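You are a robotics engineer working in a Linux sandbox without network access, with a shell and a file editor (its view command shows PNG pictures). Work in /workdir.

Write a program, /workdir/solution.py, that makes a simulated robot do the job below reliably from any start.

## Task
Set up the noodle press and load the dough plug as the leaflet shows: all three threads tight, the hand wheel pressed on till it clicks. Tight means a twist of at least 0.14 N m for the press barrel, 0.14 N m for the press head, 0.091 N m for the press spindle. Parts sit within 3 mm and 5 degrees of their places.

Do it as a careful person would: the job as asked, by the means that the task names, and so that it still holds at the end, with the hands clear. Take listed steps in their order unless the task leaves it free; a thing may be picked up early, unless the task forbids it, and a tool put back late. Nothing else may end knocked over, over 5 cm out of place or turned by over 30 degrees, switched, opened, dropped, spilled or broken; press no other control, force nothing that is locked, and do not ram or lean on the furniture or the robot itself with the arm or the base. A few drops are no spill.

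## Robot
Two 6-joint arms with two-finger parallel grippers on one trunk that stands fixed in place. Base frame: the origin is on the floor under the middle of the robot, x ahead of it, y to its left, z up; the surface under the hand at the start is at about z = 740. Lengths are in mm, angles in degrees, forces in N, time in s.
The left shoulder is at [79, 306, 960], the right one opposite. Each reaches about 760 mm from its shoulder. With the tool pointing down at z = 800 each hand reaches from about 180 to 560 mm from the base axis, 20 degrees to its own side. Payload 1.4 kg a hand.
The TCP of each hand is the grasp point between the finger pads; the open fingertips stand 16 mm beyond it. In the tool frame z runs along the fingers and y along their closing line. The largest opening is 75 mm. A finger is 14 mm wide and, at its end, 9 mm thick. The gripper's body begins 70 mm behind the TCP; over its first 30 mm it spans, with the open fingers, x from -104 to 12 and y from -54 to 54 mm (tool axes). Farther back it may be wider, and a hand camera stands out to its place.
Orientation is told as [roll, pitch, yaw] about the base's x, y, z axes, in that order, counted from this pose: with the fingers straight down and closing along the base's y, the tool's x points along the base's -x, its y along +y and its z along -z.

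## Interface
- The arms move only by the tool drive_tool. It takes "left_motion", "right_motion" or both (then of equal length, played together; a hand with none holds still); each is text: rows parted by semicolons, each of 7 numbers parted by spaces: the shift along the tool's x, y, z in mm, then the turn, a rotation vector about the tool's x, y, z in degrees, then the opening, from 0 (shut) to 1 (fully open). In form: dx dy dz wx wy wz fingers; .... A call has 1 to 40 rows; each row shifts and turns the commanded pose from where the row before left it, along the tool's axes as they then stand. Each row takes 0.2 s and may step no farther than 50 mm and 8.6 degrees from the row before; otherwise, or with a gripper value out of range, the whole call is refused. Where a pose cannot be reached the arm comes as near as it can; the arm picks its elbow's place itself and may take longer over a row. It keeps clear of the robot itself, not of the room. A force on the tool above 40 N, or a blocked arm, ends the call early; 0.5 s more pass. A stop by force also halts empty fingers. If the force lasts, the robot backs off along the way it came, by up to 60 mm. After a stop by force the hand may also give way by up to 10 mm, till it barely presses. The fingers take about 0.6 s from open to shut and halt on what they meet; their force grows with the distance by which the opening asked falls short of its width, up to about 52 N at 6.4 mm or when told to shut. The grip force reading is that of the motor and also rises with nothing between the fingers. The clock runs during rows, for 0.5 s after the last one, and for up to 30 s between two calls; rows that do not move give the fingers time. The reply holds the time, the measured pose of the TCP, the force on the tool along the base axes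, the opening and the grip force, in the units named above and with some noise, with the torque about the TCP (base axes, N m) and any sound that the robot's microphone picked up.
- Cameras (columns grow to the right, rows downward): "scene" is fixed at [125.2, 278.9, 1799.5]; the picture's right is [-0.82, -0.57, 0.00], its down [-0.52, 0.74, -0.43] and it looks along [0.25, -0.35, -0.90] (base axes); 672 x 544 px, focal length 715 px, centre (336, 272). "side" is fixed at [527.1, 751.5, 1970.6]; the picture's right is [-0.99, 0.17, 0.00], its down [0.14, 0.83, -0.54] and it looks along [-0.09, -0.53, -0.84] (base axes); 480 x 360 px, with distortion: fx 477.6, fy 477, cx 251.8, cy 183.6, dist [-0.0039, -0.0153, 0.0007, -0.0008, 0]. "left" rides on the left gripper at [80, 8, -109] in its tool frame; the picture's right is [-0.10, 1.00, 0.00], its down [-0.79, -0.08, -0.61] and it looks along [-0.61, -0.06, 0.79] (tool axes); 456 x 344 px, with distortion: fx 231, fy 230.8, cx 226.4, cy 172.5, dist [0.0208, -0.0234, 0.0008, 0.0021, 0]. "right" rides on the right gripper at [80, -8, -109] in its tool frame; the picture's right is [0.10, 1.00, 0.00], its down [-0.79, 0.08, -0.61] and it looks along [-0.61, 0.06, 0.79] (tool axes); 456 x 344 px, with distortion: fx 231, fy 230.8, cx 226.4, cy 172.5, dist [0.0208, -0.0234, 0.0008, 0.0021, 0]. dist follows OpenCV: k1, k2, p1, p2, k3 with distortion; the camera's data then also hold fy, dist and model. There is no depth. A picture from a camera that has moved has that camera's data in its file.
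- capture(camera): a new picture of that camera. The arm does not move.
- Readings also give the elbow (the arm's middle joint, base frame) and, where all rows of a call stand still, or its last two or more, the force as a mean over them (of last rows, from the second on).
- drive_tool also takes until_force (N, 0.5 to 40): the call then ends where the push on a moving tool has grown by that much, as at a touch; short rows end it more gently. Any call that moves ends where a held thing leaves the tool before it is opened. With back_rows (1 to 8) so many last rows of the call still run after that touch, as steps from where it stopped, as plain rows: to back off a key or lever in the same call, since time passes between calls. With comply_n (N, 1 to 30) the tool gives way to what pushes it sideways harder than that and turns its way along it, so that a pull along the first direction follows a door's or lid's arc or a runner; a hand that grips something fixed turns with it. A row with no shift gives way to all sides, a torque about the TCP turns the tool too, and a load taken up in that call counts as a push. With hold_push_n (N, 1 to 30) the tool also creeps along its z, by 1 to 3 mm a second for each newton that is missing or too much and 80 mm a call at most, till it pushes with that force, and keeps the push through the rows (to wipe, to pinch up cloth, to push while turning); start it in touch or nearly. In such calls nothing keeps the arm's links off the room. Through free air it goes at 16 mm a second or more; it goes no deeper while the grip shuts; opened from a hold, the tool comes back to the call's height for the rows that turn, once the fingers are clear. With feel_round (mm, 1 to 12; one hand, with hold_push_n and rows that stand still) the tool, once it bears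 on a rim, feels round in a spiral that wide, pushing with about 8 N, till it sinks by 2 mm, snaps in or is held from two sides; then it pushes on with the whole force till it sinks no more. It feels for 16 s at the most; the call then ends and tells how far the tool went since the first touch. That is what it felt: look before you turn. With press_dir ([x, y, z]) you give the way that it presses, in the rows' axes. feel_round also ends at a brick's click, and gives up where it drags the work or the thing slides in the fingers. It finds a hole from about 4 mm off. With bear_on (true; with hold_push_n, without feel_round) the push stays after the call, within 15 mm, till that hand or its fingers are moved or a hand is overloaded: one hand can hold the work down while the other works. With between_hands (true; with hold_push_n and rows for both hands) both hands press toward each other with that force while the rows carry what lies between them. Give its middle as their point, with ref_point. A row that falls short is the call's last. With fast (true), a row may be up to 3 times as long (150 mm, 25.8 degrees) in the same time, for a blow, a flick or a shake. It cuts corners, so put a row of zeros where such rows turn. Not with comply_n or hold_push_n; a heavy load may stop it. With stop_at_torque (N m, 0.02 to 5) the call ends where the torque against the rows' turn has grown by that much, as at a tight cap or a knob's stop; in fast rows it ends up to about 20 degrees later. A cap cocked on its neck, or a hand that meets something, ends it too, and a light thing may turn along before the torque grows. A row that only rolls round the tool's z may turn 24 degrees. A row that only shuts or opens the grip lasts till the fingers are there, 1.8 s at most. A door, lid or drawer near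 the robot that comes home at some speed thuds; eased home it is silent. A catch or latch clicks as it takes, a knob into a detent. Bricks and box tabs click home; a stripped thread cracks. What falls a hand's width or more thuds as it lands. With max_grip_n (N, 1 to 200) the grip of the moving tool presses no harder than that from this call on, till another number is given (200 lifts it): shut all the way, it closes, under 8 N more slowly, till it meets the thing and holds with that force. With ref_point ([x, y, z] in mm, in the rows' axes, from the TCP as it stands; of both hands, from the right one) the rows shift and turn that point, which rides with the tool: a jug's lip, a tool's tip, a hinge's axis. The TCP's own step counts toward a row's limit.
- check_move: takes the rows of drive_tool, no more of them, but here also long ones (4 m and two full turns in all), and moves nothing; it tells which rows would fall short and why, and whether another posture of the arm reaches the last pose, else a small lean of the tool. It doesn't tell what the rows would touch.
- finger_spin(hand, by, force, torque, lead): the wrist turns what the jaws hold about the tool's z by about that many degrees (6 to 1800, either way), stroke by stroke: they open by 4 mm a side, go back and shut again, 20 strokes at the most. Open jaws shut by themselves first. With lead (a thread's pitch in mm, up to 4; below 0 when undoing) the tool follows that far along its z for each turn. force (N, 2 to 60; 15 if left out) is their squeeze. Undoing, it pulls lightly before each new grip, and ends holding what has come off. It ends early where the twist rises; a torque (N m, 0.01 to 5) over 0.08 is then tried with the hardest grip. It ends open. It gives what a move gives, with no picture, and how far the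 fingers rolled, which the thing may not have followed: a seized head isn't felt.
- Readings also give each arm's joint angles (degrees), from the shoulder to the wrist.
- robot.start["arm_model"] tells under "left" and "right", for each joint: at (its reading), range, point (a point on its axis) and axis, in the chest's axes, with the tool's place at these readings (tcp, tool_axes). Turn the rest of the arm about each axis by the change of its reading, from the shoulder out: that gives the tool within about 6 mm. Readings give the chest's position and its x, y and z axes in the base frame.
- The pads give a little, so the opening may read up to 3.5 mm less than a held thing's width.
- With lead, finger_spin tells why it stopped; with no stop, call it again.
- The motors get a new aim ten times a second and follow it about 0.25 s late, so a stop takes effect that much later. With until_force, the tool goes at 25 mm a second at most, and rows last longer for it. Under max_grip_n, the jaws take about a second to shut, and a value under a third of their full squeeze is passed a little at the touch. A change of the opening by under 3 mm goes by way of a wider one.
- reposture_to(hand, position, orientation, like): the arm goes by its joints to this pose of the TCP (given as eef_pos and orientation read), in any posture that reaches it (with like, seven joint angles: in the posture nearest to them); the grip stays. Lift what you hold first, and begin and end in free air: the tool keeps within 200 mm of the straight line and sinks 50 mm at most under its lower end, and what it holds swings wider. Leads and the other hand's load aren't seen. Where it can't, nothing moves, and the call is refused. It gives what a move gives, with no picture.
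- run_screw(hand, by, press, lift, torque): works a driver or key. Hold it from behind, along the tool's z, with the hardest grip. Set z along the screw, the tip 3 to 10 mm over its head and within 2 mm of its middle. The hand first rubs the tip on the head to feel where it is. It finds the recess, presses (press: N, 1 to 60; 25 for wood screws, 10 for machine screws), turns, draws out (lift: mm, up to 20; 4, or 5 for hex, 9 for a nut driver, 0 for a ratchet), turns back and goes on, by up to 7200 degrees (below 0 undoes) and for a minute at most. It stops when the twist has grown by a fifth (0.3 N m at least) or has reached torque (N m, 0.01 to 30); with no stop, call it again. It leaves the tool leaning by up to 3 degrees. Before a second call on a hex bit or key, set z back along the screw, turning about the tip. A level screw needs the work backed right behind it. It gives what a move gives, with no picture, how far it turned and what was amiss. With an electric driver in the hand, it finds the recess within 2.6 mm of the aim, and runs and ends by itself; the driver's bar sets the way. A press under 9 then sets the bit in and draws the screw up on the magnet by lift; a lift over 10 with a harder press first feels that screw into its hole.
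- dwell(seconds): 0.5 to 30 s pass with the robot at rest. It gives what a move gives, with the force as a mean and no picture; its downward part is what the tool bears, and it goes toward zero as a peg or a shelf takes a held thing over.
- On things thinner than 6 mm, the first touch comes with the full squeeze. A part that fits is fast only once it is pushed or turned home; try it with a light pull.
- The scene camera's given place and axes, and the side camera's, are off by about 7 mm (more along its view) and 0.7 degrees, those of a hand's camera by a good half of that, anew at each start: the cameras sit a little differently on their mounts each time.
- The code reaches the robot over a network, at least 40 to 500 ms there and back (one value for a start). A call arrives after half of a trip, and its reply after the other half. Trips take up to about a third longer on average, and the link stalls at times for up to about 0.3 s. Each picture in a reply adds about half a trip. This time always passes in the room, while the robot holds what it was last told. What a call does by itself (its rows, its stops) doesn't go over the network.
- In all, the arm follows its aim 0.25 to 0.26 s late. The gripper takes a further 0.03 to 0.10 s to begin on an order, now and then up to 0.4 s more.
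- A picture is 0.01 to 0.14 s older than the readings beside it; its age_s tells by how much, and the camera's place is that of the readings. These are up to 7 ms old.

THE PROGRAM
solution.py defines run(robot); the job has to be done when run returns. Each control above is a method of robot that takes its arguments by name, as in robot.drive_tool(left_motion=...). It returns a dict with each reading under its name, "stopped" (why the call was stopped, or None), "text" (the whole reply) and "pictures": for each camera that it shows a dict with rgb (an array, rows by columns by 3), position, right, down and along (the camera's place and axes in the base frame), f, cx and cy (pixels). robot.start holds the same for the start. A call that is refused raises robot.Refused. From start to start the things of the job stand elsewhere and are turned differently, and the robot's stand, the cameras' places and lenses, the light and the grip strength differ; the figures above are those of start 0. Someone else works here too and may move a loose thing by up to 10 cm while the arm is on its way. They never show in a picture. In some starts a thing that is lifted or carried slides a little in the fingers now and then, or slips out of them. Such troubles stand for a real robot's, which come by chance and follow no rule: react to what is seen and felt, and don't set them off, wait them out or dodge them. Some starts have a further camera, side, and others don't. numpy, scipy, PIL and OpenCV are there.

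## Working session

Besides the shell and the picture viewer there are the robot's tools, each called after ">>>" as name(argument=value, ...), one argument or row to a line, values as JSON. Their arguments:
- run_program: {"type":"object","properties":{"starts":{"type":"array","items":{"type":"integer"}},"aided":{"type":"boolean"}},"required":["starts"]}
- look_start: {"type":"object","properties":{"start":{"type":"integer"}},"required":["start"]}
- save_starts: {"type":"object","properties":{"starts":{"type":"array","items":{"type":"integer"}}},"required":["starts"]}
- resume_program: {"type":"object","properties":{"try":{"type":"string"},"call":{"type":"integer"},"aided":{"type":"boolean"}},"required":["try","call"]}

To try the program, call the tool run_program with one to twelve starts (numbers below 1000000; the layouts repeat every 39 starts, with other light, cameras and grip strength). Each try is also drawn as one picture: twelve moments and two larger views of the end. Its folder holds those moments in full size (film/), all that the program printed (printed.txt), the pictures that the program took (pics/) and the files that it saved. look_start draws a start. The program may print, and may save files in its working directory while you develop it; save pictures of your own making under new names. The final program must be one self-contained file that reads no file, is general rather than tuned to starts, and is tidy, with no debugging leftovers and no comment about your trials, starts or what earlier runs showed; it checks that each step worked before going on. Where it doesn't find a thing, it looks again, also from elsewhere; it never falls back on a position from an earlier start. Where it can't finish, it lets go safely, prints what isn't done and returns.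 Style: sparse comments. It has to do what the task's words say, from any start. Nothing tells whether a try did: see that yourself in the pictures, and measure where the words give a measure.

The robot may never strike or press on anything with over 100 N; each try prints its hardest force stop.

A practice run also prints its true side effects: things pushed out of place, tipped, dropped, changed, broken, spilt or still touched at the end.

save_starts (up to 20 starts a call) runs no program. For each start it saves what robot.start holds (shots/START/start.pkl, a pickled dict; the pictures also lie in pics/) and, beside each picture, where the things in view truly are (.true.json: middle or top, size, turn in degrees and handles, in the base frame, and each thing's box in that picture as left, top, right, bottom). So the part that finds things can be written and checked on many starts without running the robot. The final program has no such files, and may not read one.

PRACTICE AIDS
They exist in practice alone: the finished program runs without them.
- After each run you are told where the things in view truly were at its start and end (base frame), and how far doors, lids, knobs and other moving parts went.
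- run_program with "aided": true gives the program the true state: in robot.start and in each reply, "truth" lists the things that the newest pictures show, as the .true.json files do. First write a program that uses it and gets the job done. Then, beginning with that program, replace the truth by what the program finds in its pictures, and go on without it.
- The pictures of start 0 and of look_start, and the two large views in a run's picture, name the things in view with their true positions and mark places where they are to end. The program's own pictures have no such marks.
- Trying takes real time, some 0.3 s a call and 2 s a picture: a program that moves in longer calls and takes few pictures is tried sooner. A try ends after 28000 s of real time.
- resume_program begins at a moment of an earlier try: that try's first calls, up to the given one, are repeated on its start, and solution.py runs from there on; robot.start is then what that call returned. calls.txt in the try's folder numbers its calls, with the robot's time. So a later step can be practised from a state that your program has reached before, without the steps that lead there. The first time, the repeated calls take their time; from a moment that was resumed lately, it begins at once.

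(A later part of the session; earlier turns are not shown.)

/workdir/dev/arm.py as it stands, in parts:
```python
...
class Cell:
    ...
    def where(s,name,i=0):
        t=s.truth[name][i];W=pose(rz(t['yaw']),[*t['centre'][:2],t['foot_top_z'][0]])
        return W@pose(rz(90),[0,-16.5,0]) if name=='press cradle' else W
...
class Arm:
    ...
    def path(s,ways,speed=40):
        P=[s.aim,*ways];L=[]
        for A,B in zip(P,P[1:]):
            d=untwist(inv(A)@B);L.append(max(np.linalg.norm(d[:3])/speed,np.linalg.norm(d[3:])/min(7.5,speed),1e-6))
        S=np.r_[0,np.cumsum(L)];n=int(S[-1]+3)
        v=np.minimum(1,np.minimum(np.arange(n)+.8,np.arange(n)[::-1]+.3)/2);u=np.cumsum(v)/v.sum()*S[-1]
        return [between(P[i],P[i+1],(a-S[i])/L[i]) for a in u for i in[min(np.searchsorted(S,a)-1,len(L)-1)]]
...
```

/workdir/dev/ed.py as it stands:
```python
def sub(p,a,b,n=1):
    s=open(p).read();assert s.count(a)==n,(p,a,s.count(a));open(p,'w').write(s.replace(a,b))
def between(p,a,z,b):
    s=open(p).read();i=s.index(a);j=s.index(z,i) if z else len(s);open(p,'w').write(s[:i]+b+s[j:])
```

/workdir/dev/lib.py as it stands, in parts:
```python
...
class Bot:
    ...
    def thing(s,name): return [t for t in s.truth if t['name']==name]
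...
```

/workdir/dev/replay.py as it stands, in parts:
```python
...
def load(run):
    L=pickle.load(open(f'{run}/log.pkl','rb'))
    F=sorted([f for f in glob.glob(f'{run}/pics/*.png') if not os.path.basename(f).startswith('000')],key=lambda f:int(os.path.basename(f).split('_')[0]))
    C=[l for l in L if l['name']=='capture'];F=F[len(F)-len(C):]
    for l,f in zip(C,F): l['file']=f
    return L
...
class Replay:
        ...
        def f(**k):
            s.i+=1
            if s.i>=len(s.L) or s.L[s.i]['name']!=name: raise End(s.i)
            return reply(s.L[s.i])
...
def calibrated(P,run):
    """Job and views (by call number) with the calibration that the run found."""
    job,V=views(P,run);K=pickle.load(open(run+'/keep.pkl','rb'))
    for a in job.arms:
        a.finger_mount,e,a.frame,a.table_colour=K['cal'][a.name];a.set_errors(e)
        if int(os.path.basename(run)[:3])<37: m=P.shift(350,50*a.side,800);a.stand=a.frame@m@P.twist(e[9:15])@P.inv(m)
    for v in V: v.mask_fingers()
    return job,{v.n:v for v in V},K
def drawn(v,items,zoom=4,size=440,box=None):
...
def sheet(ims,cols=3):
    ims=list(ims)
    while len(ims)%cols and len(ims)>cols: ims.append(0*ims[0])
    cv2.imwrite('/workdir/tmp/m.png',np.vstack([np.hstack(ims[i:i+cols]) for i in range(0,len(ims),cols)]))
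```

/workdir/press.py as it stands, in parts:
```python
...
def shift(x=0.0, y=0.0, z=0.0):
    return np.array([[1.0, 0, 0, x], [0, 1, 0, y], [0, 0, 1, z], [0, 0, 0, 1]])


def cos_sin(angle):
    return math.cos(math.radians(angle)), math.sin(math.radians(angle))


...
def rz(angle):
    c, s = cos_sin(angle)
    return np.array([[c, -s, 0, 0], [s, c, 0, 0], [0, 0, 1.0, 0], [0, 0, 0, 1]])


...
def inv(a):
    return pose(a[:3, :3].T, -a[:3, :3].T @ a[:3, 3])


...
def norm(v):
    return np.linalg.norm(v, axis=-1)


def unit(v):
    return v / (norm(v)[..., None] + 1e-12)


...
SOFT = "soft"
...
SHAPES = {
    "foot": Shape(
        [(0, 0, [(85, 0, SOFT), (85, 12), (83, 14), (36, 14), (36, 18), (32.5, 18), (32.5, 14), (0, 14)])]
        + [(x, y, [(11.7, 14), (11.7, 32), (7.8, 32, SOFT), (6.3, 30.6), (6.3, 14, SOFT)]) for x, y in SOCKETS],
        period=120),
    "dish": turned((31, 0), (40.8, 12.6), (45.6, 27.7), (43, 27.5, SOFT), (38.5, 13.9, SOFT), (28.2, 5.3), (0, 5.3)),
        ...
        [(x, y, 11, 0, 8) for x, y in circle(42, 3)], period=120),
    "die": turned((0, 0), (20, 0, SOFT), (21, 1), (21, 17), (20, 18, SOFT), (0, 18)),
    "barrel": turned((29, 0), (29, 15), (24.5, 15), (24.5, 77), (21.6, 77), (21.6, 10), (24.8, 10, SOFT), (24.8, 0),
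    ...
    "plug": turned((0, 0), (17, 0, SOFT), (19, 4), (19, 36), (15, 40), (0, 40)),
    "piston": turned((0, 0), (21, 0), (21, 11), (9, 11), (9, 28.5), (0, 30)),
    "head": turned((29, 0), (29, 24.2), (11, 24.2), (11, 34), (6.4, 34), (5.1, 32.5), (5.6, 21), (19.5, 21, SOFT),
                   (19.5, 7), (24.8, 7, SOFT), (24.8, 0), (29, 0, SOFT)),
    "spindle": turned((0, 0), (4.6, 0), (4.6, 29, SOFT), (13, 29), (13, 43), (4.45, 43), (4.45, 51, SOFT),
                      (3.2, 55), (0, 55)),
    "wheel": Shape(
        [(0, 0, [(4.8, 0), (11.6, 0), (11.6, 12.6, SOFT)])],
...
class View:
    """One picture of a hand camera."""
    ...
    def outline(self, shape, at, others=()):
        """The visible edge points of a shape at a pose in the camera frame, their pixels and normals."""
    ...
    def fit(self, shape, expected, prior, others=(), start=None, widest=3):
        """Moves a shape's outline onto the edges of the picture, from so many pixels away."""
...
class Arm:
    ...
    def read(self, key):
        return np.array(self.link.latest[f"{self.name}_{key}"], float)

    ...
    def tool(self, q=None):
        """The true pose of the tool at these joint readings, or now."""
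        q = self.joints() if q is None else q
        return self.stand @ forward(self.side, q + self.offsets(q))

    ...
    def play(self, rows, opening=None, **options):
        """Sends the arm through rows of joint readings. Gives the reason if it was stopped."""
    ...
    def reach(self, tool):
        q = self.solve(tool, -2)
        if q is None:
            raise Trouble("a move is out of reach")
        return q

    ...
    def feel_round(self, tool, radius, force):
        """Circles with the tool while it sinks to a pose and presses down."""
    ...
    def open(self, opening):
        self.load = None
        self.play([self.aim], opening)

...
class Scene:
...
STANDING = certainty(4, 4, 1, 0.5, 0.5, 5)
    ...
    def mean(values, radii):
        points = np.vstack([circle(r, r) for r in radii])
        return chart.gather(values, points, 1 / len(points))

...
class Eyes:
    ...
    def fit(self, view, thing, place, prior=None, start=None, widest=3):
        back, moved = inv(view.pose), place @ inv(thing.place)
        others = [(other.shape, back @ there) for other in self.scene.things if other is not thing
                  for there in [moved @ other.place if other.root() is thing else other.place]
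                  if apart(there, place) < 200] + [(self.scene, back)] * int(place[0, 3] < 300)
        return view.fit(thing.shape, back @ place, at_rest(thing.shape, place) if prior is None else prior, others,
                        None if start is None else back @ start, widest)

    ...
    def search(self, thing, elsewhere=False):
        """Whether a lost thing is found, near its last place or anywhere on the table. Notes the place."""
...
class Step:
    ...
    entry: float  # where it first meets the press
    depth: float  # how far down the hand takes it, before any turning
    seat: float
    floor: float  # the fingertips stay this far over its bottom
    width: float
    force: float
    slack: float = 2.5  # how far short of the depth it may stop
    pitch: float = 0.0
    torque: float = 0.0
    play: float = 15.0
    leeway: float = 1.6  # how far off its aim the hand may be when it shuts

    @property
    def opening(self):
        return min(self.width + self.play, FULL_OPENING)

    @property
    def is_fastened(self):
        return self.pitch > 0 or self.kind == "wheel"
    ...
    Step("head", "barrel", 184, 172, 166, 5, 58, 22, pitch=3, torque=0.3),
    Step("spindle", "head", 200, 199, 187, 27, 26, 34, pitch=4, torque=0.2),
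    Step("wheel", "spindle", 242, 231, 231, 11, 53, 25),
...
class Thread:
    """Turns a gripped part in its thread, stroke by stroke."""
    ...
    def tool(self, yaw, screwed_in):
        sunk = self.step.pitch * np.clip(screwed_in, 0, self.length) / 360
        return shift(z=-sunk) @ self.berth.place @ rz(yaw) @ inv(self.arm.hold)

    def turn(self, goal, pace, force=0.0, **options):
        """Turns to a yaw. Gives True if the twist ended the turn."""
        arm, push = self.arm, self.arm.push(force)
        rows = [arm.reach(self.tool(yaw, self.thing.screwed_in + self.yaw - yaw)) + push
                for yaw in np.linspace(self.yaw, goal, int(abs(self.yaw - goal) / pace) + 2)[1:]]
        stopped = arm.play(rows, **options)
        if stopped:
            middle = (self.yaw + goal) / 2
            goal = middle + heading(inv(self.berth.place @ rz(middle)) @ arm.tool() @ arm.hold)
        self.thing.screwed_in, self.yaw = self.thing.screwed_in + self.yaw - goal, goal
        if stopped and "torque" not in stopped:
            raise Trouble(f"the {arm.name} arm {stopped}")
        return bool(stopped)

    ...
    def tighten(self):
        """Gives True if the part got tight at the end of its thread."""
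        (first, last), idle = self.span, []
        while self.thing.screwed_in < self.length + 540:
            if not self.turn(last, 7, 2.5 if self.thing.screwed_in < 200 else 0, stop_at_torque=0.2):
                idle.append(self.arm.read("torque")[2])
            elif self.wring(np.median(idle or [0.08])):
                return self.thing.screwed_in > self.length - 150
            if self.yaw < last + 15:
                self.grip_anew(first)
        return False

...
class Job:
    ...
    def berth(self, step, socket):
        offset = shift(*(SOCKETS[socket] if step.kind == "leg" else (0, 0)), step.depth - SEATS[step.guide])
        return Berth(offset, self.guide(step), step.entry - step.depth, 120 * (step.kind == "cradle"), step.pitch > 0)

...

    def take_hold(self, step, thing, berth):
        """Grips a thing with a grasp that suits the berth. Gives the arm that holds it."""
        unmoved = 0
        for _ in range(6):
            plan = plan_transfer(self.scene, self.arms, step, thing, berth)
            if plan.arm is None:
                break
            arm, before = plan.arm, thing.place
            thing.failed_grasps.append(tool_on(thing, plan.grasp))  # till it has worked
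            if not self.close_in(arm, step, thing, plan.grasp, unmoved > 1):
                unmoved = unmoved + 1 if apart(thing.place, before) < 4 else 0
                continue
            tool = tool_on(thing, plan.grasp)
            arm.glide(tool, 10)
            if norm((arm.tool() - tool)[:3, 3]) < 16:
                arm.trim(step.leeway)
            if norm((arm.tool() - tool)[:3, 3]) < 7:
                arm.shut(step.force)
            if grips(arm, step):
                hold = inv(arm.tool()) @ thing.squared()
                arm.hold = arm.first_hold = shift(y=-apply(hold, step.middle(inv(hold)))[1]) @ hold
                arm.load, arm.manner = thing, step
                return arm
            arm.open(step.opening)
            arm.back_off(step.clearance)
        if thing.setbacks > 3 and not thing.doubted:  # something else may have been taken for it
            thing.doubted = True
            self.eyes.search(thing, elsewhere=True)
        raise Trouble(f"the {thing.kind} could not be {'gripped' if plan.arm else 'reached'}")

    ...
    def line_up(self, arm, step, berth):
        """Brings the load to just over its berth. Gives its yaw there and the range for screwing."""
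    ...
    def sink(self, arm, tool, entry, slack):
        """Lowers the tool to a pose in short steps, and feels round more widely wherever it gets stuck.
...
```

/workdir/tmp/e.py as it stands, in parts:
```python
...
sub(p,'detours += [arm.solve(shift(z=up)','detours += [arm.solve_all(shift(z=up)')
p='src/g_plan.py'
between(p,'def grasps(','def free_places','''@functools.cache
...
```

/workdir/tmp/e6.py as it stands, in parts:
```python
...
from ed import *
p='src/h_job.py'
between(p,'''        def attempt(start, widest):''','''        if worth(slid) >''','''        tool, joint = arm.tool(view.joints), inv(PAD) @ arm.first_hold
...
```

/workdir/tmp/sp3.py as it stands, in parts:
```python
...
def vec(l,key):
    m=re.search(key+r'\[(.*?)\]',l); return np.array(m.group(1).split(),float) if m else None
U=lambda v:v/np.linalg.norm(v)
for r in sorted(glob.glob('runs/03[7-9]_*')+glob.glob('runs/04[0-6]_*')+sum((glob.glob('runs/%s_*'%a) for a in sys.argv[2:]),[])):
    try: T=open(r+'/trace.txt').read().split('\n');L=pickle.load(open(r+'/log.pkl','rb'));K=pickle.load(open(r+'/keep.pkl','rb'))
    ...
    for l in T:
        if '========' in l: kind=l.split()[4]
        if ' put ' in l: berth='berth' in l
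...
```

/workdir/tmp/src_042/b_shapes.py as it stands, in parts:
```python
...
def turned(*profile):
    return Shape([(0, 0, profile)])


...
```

```bash
cd /workdir && cat tmp/d43.py; cat tmp/vv.py; sed -n 1,60p dev/replay.py; sed -n 1,50p dev/shapefit.py
```

```text
import sys,time;sys.path[:0]=['/workdir','/workdir/dev','/workdir/tmp']
import press as P,numpy as np,re
from replay import *
np.set_printoptions(suppress=True,precision=1,linewidth=200)
def state(run,k=-1):
    job,V,K=calibrated(P,run)
    n,things=K['scenes'][k];sc=job.scene
    for k,p,c in things: sc.add(k,p)
    for t,(k,p,c) in zip(sc.things,things):
        if c is not None and c is not False: t.carrier=sc.things[c];t.seated=True
    sc.leaflet=K['leaflet'];sc.charted=True;sc.platform_front=float(re.search(r'platform (\d+)',open(run+'/trace.txt').read())[1]);job.eyes.bare_spots=K['spots']
    return job,V,K
if __name__=='__main__':
  job,V,K=state('runs/038_start43');sc=job.scene
  step=P.STEPS[4];thing=sc.all('barrel')[0];print(thing.place[:3,3],sc.platform_front)
  arm=job.arms[0]
  G=P.grasps(step,P.TILTS);options=P.turns(15)[:,None]@G
  tools=P.tool_on(thing,options)
  q=arm.solve_all(np.stack([tools,P.shift(z=38)@tools,tools@P.shift(z=-step.clearance-10)],-3))
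  gap=sc.gauge(arm,step.width+15,thing);R=[]
  for i in range(24):
    for j in range(options.shape[1]):
        if P.is_within_limits(q[i,j,0],-3): R.append(([round(gap(x),1) for x in q[i,j]],i*15,round(P.angle_of(-G[j][2,2],G[j][0,2])),q[i,j,0],q[i,j,2]))
  for r in sorted(R,key=lambda r:-min(r[0][0],r[0][2]))[:10]: print(*r)
import sys;sys.path[:0]=['/workdir','/workdir/dev']
from replay import *
ims=[]
for a in sys.argv[1:]:
    r,ns=a.split(':');L=load('runs/%s_start%s'%tuple(r.split('_')))
    for n in map(int,ns.split(',')):
        while 'file' not in L[n]: n-=1
        im=(255*(cv2.imread(L[n]['file'])/255)**.75).astype(np.uint8);cv2.putText(im,'%s:%d'%(r,n),(5,18),0,.55,(0,255,255),2);ims.append(im)
sheet(ims,3)
import pickle,glob,os,cv2,numpy as np
def load(run):
    L=pickle.load(open(f'{run}/log.pkl','rb'))
    F=sorted([f for f in glob.glob(f'{run}/pics/*.png') if not os.path.basename(f).startswith('000')],key=lambda f:int(os.path.basename(f).split('_')[0]))
    C=[l for l in L if l['name']=='capture'];F=F[len(F)-len(C):]
    for l,f in zip(C,F): l['file']=f
    return L
def reply(l):
    r=dict(l['r'])
    if 'file' in l:
        c=l['k']['camera'];r['pictures']={c:{**r['pictures'][c],'rgb':cv2.imread(l['file'])[:,:,::-1].copy()}}
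    return r
class End(Exception): pass
class Replay:
    class Refused(Exception): pass
    def __init__(s,run): s.L=load(run);s.start=s.L[0]['r'];s.i=0
    def __getattr__(s,name):
        def f(**k):
            s.i+=1
            if s.i>=len(s.L) or s.L[s.i]['name']!=name: raise End(s.i)
            return reply(s.L[s.i])
        return f
def views(P,run):
    """Job and all views of a logged run, without running the program."""
    R=Replay(run);job=P.Job(R);V=[]
    for i,l in enumerate(R.L):
        if 'left_eef_pos' in l['r']: job.link.latest=l['r']
        if 'file' in l:
            c=l['k']['camera'];a=[a for a in job.arms if a.name==c][0];v=P.View(a,reply(l)['pictures'][c]);v.truth=l['r'].get('truth');v.n=i;V.append(v)
    return job,V
def calibrated(P,run):
    """Job and views (by call number) with the calibration that the run found."""
    job,V=views(P,run);K=pickle.load(open(run+'/keep.pkl','rb'))
    for a in job.arms:
        a.finger_mount,e,a.frame,a.table_colour=K['cal'][a.name];a.set_errors(e)
        if int(os.path.basename(run)[:3])<37: m=P.shift(350,50*a.side,800);a.stand=a.frame@m@P.twist(e[9:15])@P.inv(m)
    for v in V: v.mask_fingers()
    return job,{v.n:v for v in V},K
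def drawn(v,items,zoom=4,size=440,box=None):
    im=cv2.resize((255*(v.rgb[:,:,::-1]/255)**.7).astype(np.uint8),None,fx=zoom,fy=zoom,interpolation=cv2.INTER_CUBIC);pts=[]
    for (shape,at),col in zip(items,[(0,0,255),(0,255,0),(255,0,0),(255,0,255),(0,255,255)]*9):
        px=v.outline(shape,at)[1];pts+=list(px)
        for u,w in px: cv2.circle(im,(int((u+.5)*zoom),int((w+.5)*zoom)),2,col,-1)
    if pts:
        c=(np.min(pts,0)+np.max(pts,0))/2;r=box or max(45,(np.max(pts,0)-np.min(pts,0)).max()/2+10);c=np.clip(c,r,None)
        im=im[int((c[1]-r)*zoom):int((c[1]+r)*zoom),int((c[0]-r)*zoom):int((c[0]+r)*zoom)]
    im=cv2.resize(im,None,fx=size/max(im.shape),fy=size/max(im.shape),interpolation=cv2.INTER_AREA)
    out=np.zeros((size,size,3),np.uint8);out[:im.shape[0],:im.shape[1]]=im[:size,:size];cv2.putText(out,str(v.n),(5,18),0,.6,(0,255,255),2);return out
def sheet(ims,cols=3):
    ims=list(ims)
    while len(ims)%cols and len(ims)>cols: ims.append(0*ims[0])
    cv2.imwrite('/workdir/tmp/m.png',np.vstack([np.hstack(ims[i:i+cols]) for i in range(0,len(ims),cols)]))
from data import *
from shapes import *
import inspect
np.set_printoptions(suppress=True,precision=2,linewidth=200)
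def shapefit(fn,free,obs,sigs=(2,2,1.5,1.5,1,1,.8,.8,.7,.7),ps=1.5):
    """obs: list of [view,T,T0,info]"""
    par={k:inspect.signature(fn).parameters[k].default for k in free};p0=np.array(list(par.values()),float);x=p0.copy()
    counts=fn().counts
    for sig in sigs:
        sh=fn(**dict(zip(free,x)),counts=counts);alt=[fn(**dict(zip(free,x+.02*e)),counts=counts) for e in np.eye(len(x))]
        Hs=np.eye(len(x))/ps**2;gs=-Hs@(x-p0);loc=[];Q=[]
        for o in obs:
            v,T,T0,info=o[:4]
            X,uv,n,ok=v.outline(sh,T,o[4] if len(o)>4 else (),full=True)
            if len(X)<10: loc.append(None);continue
            eye=inv(T)[:3,3];G=v.slopes(T,X,n);J=jac(G,X)
            S=np.stack([((a.edges(eye)[0][ok]-X)*G).sum(1)/.02 for a in alt],1)
            off,st=v.peaks(uv,n,int(2.5*sig+1.5));y,w=assign(off,st,np.zeros(len(X)),sig);Q.append((w.mean(),np.sqrt((w*y*y).sum()/w.sum())));w=w/max(sig,1)**2
            A=np.linalg.inv((J.T*w)@J+info);B=(J.T*w)@S;g=(J.T*w)@y-info@untwist(inv(T0)@T)
            Hs+=(S.T*w)@S-B.T@A@B;gs+=(S.T*w)@y-B.T@A@g;loc.append((A,B,g))
        d=np.linalg.solve(Hs,gs);x+=d
        for o,l in zip(obs,loc):
            if l: o[1]=o[1]@twist(l[0]@(l[2]-l[1]@d))
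    print(fn.__name__,np.mean(Q,0),','.join(f'{k}={a:.2f}' for k,a in zip(free,x)))
    return fn(**dict(zip(free,x)))
def section(obs,cs,rr,zz,k=14,step=.2,prof=None):
    r=np.arange(*rr,step);z=np.arange(*zz,step);R,Z=np.meshgrid(r,z[::-1]);acc=np.zeros(R.shape);cnt=acc+1e-6
    for o in obs:
        v,T=o[:2]
        g=cv2.GaussianBlur(v.im,(0,0),.3);gx,gy=cv2.Sobel(g,-1,1,0,ksize=1)/2,cv2.Sobel(g,-1,0,1,ksize=1)/2
        for c in cs:
            for a in np.random.uniform(0,6.28)+np.arange(12)*np.pi/6:
                X=np.stack([c[0]+R*np.cos(a),c[1]+R*np.sin(a),Z],-1);Y=apply(T,X);uv=v.project(Y).astype(np.float32)
                m=Y[len(z)//2,len(r)//2];n=unit(v.project(m+T[:3,:3]@[-np.sin(a),np.cos(a),0])-v.project(m))[::-1]*[1,-1]
                ok=v.inside(uv)&(cv2.remap(v.mask,uv,None,cv2.INTER_NEAREST)==0)
                e=np.linalg.norm(cv2.remap(gx,uv,None,cv2.INTER_CUBIC)*n[0]+cv2.remap(gy,uv,None,cv2.INTER_CUBIC)*n[1],axis=2)
                w=(150/m[2])**3
                acc+=ok*e/(e+15)*w;cnt+=ok*w
    a=acc/cnt;a=a-.8*cv2.GaussianBlur(a,(0,0),1.2/step);a=(a-a.min())/(a.max()-a.min())
    im=cv2.applyColorMap((cv2.resize(a,None,fx=k*step,fy=k*step,interpolation=cv2.INTER_CUBIC).clip(0,1)*255).astype(np.uint8),cv2.COLORMAP_INFERNO)
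    P=lambda x,y:(int((x-r[0]+step/2)*k),int((z[-1]-y+step/2)*k))
    for x in range(int(np.ceil(rr[0]/2))*2,int(rr[1]),2): cv2.line(im,P(x,zz[0]),P(x,zz[0]+.7),(255,255,255));x%4 or cv2.putText(im,str(x),P(x-.6,zz[0]+1),0,.4,(255,255,255))
    for y in range(int(np.ceil(zz[0]/2))*2,int(zz[1]),2): cv2.line(im,P(rr[0],y),P(rr[0]+.7,y),(255,255,255));y%4 or cv2.putText(im,str(y),P(rr[0]+.8,y-.3),0,.4,(255,255,255))
    if prof is not None:
        for p in prof: cv2.circle(im,P(*p[:2]),3,(0,255,0),1)
    return im
```

```bash
cd /workdir && cat > tmp/sp4.py <<'EOF'
# gathers, per part, the last line-up picture of each aided run with the true relative place
import sys;sys.path[:0]=['/workdir','/workdir/dev','/workdir/tmp']
import press as P,glob,pickle,re,numpy as np,collections
from replay import *
def vec(l,key):
    m=re.search(key+r'\[(.*?)\]',l); return np.array(m.group(1).split(),float) if m else None
R=collections.defaultdict(list)
for r in sorted(glob.glob('runs/03[7-9]_*')+glob.glob('runs/04[0-6]_*')):
    try: T=open(r+'/trace.txt').read().split('\n');K=pickle.load(open(r+'/keep.pkl','rb'));K['fits'];job,V,K=calibrated(P,r)
    except Exception as e: continue
    F={(f[0],f[1]):f for f in K['fits'][::-1]}
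    kind=None;ld=tr=None;berth=slid=False
    for l in T:
        if '========' in l: kind=l.split()[4]
        if ' put ' in l: berth='berth' in l
        if '  load ' in l: ld=l; slid|='slid' in l
        if '  track ' in l: tr=l
        if '  take_hold ' in l: slid=False
        if '  line_up ' in l and berth and 'TROUBLE' not in l and ld and tr and 'True' in tr and not slid:
            n=int(l.split()[0]);a,b=vec(ld,'err'),vec(tr,'err')
            if a is None or b is None or int(tr.split()[0])!=n: continue
            v=V[n];g=tr.split()[3];W=v.pose
            R[kind].append(dict(run=r[5:].replace('_start','_'),view=v,load=F[n,kind],guide=F[n,g],rel=W[:3,:3].T@((vec(ld,'true')-vec(tr,'true'))),W=W,e=(a-b)@P.unit(vec(ld,'true')-W[:3,3]),q=ld.split()[3]))
    for a in job.arms: a.link=None
pickle.dump(dict(R),open('tmp/sp4.pkl','wb'))
print({k:len(v) for k,v in R.items()})
S=sorted(R['spindle'],key=lambda o:-o['e'])
sheet([drawn(o['view'],it,zoom=6,box=b) if 1 else 0 for o in S[:2]+S[-3:-2] for it,b in (([(P.SHAPES['spindle'],o['load'][3])],52),)]+[drawn(o['view'],[(P.SHAPES['spindle'],o['load'][3])],zoom=6,box=52)*0+cv2.resize(cv2.resize((255*(o['view'].rgb[:,:,::-1]/255)**.7).astype(np.uint8),None,fx=6,fy=6,interpolation=cv2.INTER_CUBIC)[6*int(c[1]-52):6*int(c[1]+52),6*int(c[0]-52):6*int(c[0]+52)],(440,440)) for o in S[:2]+S[-3:-2] for px in [o['view'].outline(P.SHAPES['spindle'],o['load'][3])[1]] for c in [(px.min(0)+px.max(0))/2]])
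print([(o['run'],round(o['e'],1),o['q']) for o in S])
EOF
python tmp/sp4.py
```

```text
{'dish': 39, 'leg': 92, 'cradle': 36, 'die': 36, 'barrel': 39, 'plug': 34, 'piston': 33, 'head': 32, 'spindle': 29, 'wheel': 26}
[('038_47', np.float64(3.7), 'q0.86/92'), ('040_84', np.float64(3.7), 'q0.87/86'), ('038_46', np.float64(3.7), 'q0.87/88'), ('039_45', np.float64(3.6), 'q0.88/83'), ('040_52', np.float64(3.5), 'q0.87/86'), ('037_34', np.float64(3.5), 'q0.88/87'), ('038_35', np.float64(3.2), 'q0.87/92'), ('037_24', np.float64(2.6), 'q0.87/91'), ('040_53', np.float64(2.5), 'q0.84/92'), ('037_30', np.float64(2.4), 'q0.76/87'), ('037_26', np.float64(2.4), 'q0.86/88'), ('037_37', np.float64(2.3), 'q0.82/97'), ('037_32', np.float64(2.1), 'q0.87/88'), ('037_31', np.float64(1.8), 'q0.83/80'), ('038_40', np.float64(1.4), 'q0.83/87'), ('040_50', np.float64(1.4), 'q0.86/88'), ('040_49', np.float64(1.3), 'q0.81/82'), ('037_29', np.float64(1.1), 'q0.82/88'), ('037_18', np.float64(1.1), 'q0.85/97'), ('038_38', np.float64(1.0), 'q0.85/91'), ('043_207', np.float64(1.0), 'q0.81/86'), ('040_82', np.float64(0.5), 'q0.82/87'), ('043_51', np.float64(0.1), 'q0.84/87'), ('040_76', np.float64(0.1), 'q0.84/81'), ('040_48', np.float64(0.1), 'q0.87/88'), ('037_27', np.float64(0.0), 'q0.83/91'), ('037_28', np.float64(-0.1), 'q0.80/89'), ('038_36', np.float64(-0.7), 'q0.74/85'), ('038_18', np.float64(-1.0), 'q0.87/95')]
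```

View /workdir/tmp/m.png

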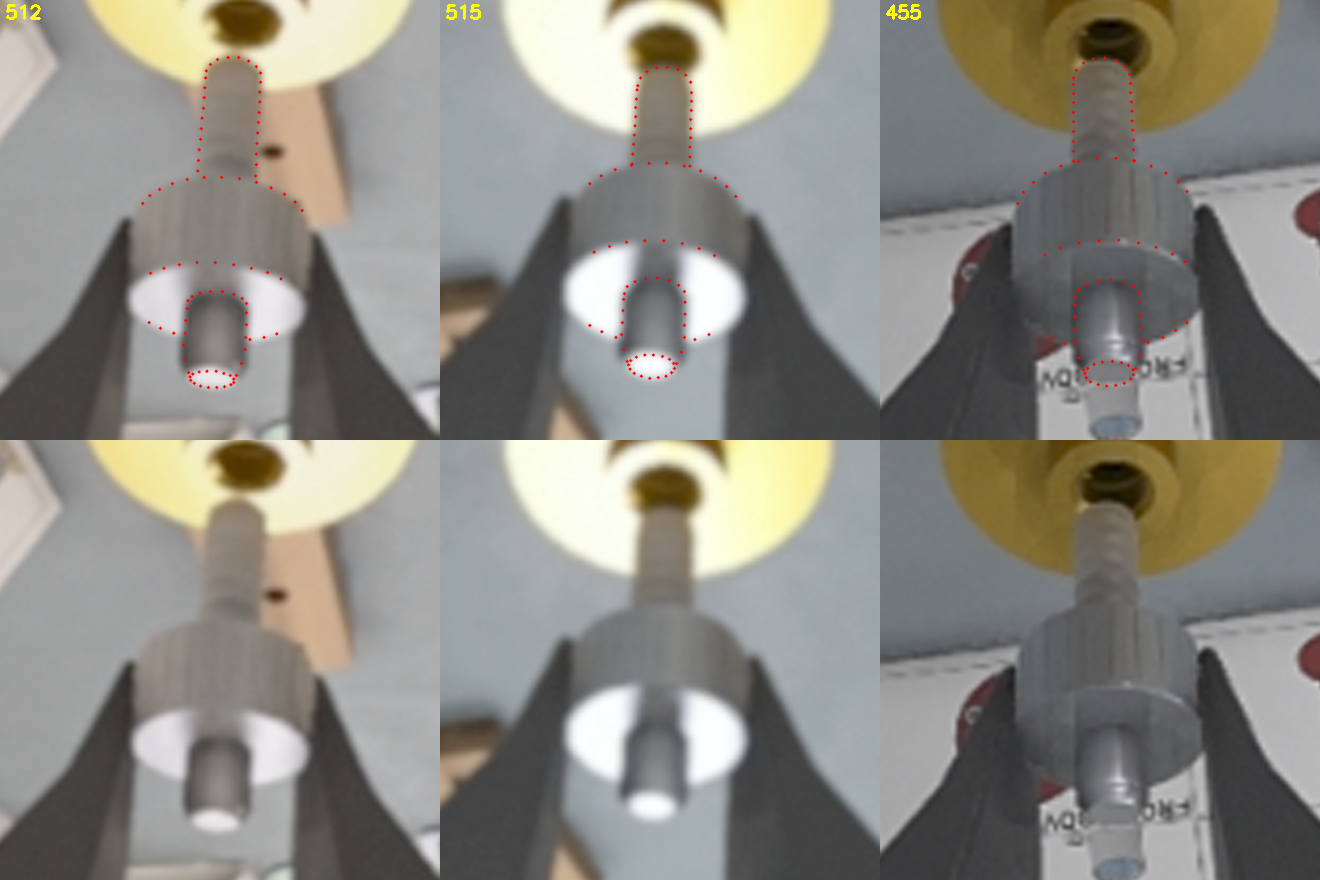

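```bash
cd /workdir && cat > tmp/sp5.py <<'EOF'
import sys;sys.path[:0]=['/workdir','/workdir/dev','/workdir/tmp']
import press as P,pickle,numpy as np,cv2
from press import *
R=pickle.load(open('tmp/sp4.pkl','rb'))
def refit(v,f):
    n,kind,exp,pose,q,c,others,prior=f
    return v.fit(SHAPES[kind],exp,STANDING if prior is None else prior,[(SHAPES[k],p) for k,p in others],pose,2)
def errs(kind):
    E=[]
    for o in R[kind]:
        v=o['view'];a,b=refit(v,o['load']),refit(v,o['guide']);r=unit(o['load'][3][:3,3])
        da=(a.pose-o['load'][3])[:3,3]@r;db=(b.pose-o['guide'][3])[:3,3]@r
        E.append((o['e']+da-db,da,db,a.quality,b.quality))
    return np.array(E)
def report(tag,kinds=None):
    print(tag.ljust(10),' '.join('%s %4.1f±%.2f'%(k[:4],E[:,0].mean(),E[:,0].std()) for k in kinds or R for E in [errs(k)]),flush=True)
old=View.crossings
def make(g):
    def crossings(self,pixels,normals,reach):
        steps = np.arange(-reach - 1, reach + 1.1, 0.5)
        line, along = pixels[:, None] + steps[:, None] * normals[:, None], normals[:, None, ::-1] * [1, -1]
        colours = sum(cv2.remap(self.image, np.float32(line + k * along), None, cv2.INTER_CUBIC,
                                borderMode=cv2.BORDER_REPLICATE) for k in (-1.2, 0, 1.2)) / 3
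        rise=colours[:, 2:] - colours[:, :-2]
        change = norm(rise)
        before, here, after = change[:, :-2], change[:, 1:-1], change[:, 2:]
        peak = (here > before) & (here >= after)
        offsets = steps[2:-2] + 0.25 * peak * (before - after) / np.where(peak, before - 2 * here + after, -1)
        strength=peak * here ** 2 / (here ** 2 + 25) * np.sqrt(here / (here + 20))
        return offsets+g(rise[:,1:-1],colours[:,2:-2],here,before,after,peak),strength
    return crossings
if __name__=='__main__':
    report('as is')
    for k in (-1,1,2,3):
        # a power curve moves the steepest point by k * slope/value * width^2
        View.crossings=make(lambda rise,c,h,b,a,p:k*(rise*rise*rise/c).sum(2)/(h*h+1e-6)*np.clip(0.25*h/np.maximum(2*h-a-b,1e-6),0.5,4))
        report('k=%g'%k)
EOF
time python tmp/sp5.py
```

```text
as is      dish  0.6±0.91 leg  0.4±1.35 crad -0.2±0.97 die  1.5±0.77 barr -1.4±1.26 plug  1.5±0.86 pist  2.4±0.76 head -0.0±0.89 spin  1.7±1.40 whee -0.7±1.12
k=-1       dish -0.1±0.99 leg  0.3±1.49 crad -0.4±1.12 die  2.5±0.93 barr -1.1±1.36 plug  1.3±0.89 pist  2.8±0.86 head  0.1±0.96 spin  1.5±1.55 whee -0.1±1.22
k=1        dish  1.4±0.91 leg  0.5±1.28 crad -0.0±0.89 die  0.5±0.66 barr -1.9±1.17 plug  1.7±0.85 pist  2.1±0.67 head -0.2±0.86 spin  1.8±1.27 whee -1.3±1.03
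k=2        dish  2.2±1.08 leg  0.7±1.14 crad  0.2±0.88 die -0.5±0.60 barr -2.3±1.15 plug  1.9±0.83 pist  1.8±0.71 head -0.4±0.76 spin  2.1±1.20 whee -2.0±1.08
k=3        dish  3.0±1.17 leg  0.8±1.09 crad  0.4±0.93 die -1.5±0.61 barr -2.7±1.16 plug  2.0±0.87 pist  1.4±0.86 head -0.7±0.71 spin  2.4±1.16 whee -2.5±1.13
real	1m29.905s
user	1m27.294s
sys	0m2.664s
```

```bash
cd /workdir && cat > tmp/sp6.py <<'EOF'
from sp5 import *
import re
src=open('src/b_shapes.py').read()
def scaled(kind,k):
    m=re.search(r'"%s": (turned\(.*?\)\)),\n'%kind,src,re.S)[1]
    prof=eval(m.replace('turned','(lambda *p:p)'))
    return turned(*[(round(c[0]*k,2),round(c[1]*k,2),*c[2:]) for c in prof])
for ks in (dict(spindle=.991,piston=.991,die=.992,barrel=1.006,plug=1),):
    for k,s in ks.items(): SHAPES[k]=scaled(k,s)
    report('x',['die','barrel','plug','piston','head','spindle','wheel'])
EOF
cd tmp && sed -i "s#open('tmp/sp4.pkl'#open('/workdir/tmp/sp4.pkl'#" sp5.py && cd .. && python tmp/sp6.py; cat dev/far.py | head -30; cat build.py; cat dev/ed.py
```

```text
x          die  0.6±0.77 barr -0.4±1.24 plug  0.6±0.94 pist  0.6±0.71 head -0.9±0.90 spin  0.9±1.34 whee -0.3±1.10

# ---- practice harness: only fetches the spindle (not part of the final program) ----
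def _assemble(j):
    j.eyes.prepare()
    step = STEPS[8]
    thing = j.next_part((step, 0))
    TR('far', thing.place[:3, 3])
    berth = Berth(shift(z=199), j.scene.all('foot')[0], 1, 0, True)
    for _ in range(3):
        try:
            TR('relayed', j.relay(step, thing, berth), plan_transfer(j.scene, j.arms, step, thing, berth).cost)
            break
        except Trouble as t:
            if thing.fallen: break
Job.assemble = _assemble
import glob,sys
src=''.join(open(f).read() for f in sorted(glob.glob('/workdir/src/*.py')))
open('/workdir/press.py','w').write(src)
open('/workdir/solution.py','w').write(src+''.join(open('/workdir/dev/%s.py'%n).read() for n in sys.argv[1:]))
def sub(p,a,b,n=1):
    s=open(p).read();assert s.count(a)==n,(p,a,s.count(a));open(p,'w').write(s.replace(a,b))
def between(p,a,z,b):
    s=open(p).read();i=s.index(a);j=s.index(z,i) if z else len(s);open(p,'w').write(s[:i]+b+s[j:])
```

```bash
cd /workdir && cp -r src tmp/src_048 && cp press.py tmp/solution_048.py && python - <<'EOF'
import sys;sys.path.insert(0,'dev')
from ed import *
between('src/b_shapes.py','    "die": turned(','    "plug":','''    "die": turned((0, 0), (19.85, 0, SOFT), (20.85, 1), (20.85, 16.9), (19.85, 17.9, SOFT), (0, 17.9)),
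    "barrel": turned((29.1, 0), (29.1, 15), (24.6, 15), (24.6, 77.3), (21.7, 77.3), (21.7, 10), (24.9, 10, SOFT),
                     (24.9, 0), (29.1, 0, SOFT)),
''')
sub('src/b_shapes.py','turned((0, 0), (21, 0), (21, 11), (9, 11), (9, 28.5), (0, 30))','turned((0, 0), (20.8, 0), (20.8, 10.9), (8.9, 10.9), (8.9, 28.2), (0, 29.7))')
between('src/b_shapes.py','    "spindle": turned(','    "wheel":','''    "spindle": turned((0, 0), (4.55, 0), (4.55, 28.8, SOFT), (12.9, 28.8), (12.9, 42.7), (4.4, 42.7),
                      (4.4, 50.6, SOFT), (3.2, 54.6), (0, 54.6)),
''')
sub('src/g_plan.py','''    torque: float = 0.0
''','''    torque: float = 0.0
    sway: float = 0.0  # how widely it seeks its thread in the first stroke
''')
sub('src/g_plan.py','pitch=4, torque=0.2)','pitch=4, torque=0.2, sway=4.5)')
between('src/h_job.py','    def turn(self, goal','        stopped = arm.play(rows','''    def turn(self, goal, pace, force=0.0, sway=0.0, **options):
        """Turns to a yaw, circling if told to sway. Gives True if the twist ended the turn."""
        arm, push = self.arm, self.arm.push(force)
        yaws = np.linspace(self.yaw, goal, max(int(abs(self.yaw - goal) / pace) + 2, 41 * (sway > 0)))[1:]
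        radii = np.interp(np.linspace(0, 1, len(yaws)), [0, 0.4, 0.7, 0.9], [0, sway, sway, 0])
        rows = [arm.reach(shift(*radius * np.array(cos_sin(40 * i)))
                          @ self.tool(yaw, self.thing.screwed_in + self.yaw - yaw)) + push
                for i, (yaw, radius) in enumerate(zip(yaws, radii))]
''')
sub('src/h_job.py','''            if not self.turn(last, 7, 2.5 if self.thing.screwed_in < 200 else 0, stop_at_torque=0.2):
''','''            force, sway = 2.5 * (self.thing.screwed_in < 200), self.step.sway * (self.thing.screwed_in <= 0)
            if not self.turn(last, 7, force, sway, stop_at_torque=0.2):
''')
EOF
cat > dev/seat.py <<'EOF'

# ---- practice harness: tries the spindle's first stroke with set errors (not part of the final program) ----
_todo = Job.to_do
Job.to_do = lambda j: [t for t in _todo(j) if t[0].kind not in ('dish', 'plug', 'piston', 'wheel')]
def _rel():
    t = {x['name']: x for x in KEEP['robot'].log[-1]['r'].get('truth', [])}
    if 'press spindle' not in t or 'press head' not in t: return '?'
    s, h = t['press spindle'], t['press head']
    return '(%2.0f %2.0f %2.0f t%d h%.0f)' % (s['centre'][0] - h['centre'][0], s['centre'][1] - h['centre'][1], s['foot_top_z'][0] - h['foot_top_z'][1], s['tilt'], h['foot_top_z'][1])
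_put = Job.put
def _seat(j, arm, step, berth):
    if step.kind == 'spindle' and berth.guide:
        for e, sway in ((0, 4.5), (3, 0), (3, 4.5), (5, 0), (5, 4.5), (-4, 0), (-4, 4.5), (7, 4.5), (-6, 4.5)):
            yaw, span = j.line_up(arm, step, berth)
            hold = arm.hold; ray = unit((hold - arm.mount)[:3, 3]); arm.hold = shift(*e * ray) @ hold
            y0 = min(yaw, span[0] - 15)
            j.sink(arm, berth.place @ rz(y0) @ inv(arm.hold), berth.entry, step.slack)
            th = Thread(arm, step, berth, y0, span)
            arm.feel_round(th.tool(y0, 0), 2, 3); a = _rel()
            r = th.turn(max(span[1], y0 - 85), 7, 2.5, sway, stop_at_torque=0.2); b = _rel()
            th.turn(span[0] + 3, 7); c = _rel(); arm.load.screwed_in = 0.0
            arm.hold = hold; arm.rise(16, 4)
            print('e %2d sway %.1f' % (e, sway), a, b, c, _rel(), r or '')
    return _put(j, arm, step, berth)
Job.put = _seat
EOF
python build.py hook trace wraps seat && awk 'length>120' press.py; python -c "import press"; python - <<'EOF'
import sys;sys.path[:0]=['/workdir/tmp']
from sp5 import *
report('x',['die','barrel','plug','piston','head','spindle','wheel'])
EOF
```

```text
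x          die  0.7±0.77 barr -0.8±1.25 plug  1.0±0.92 pist  0.9±0.70 head -0.6±0.90 spin  1.0±1.35 whee -0.3±1.10
```

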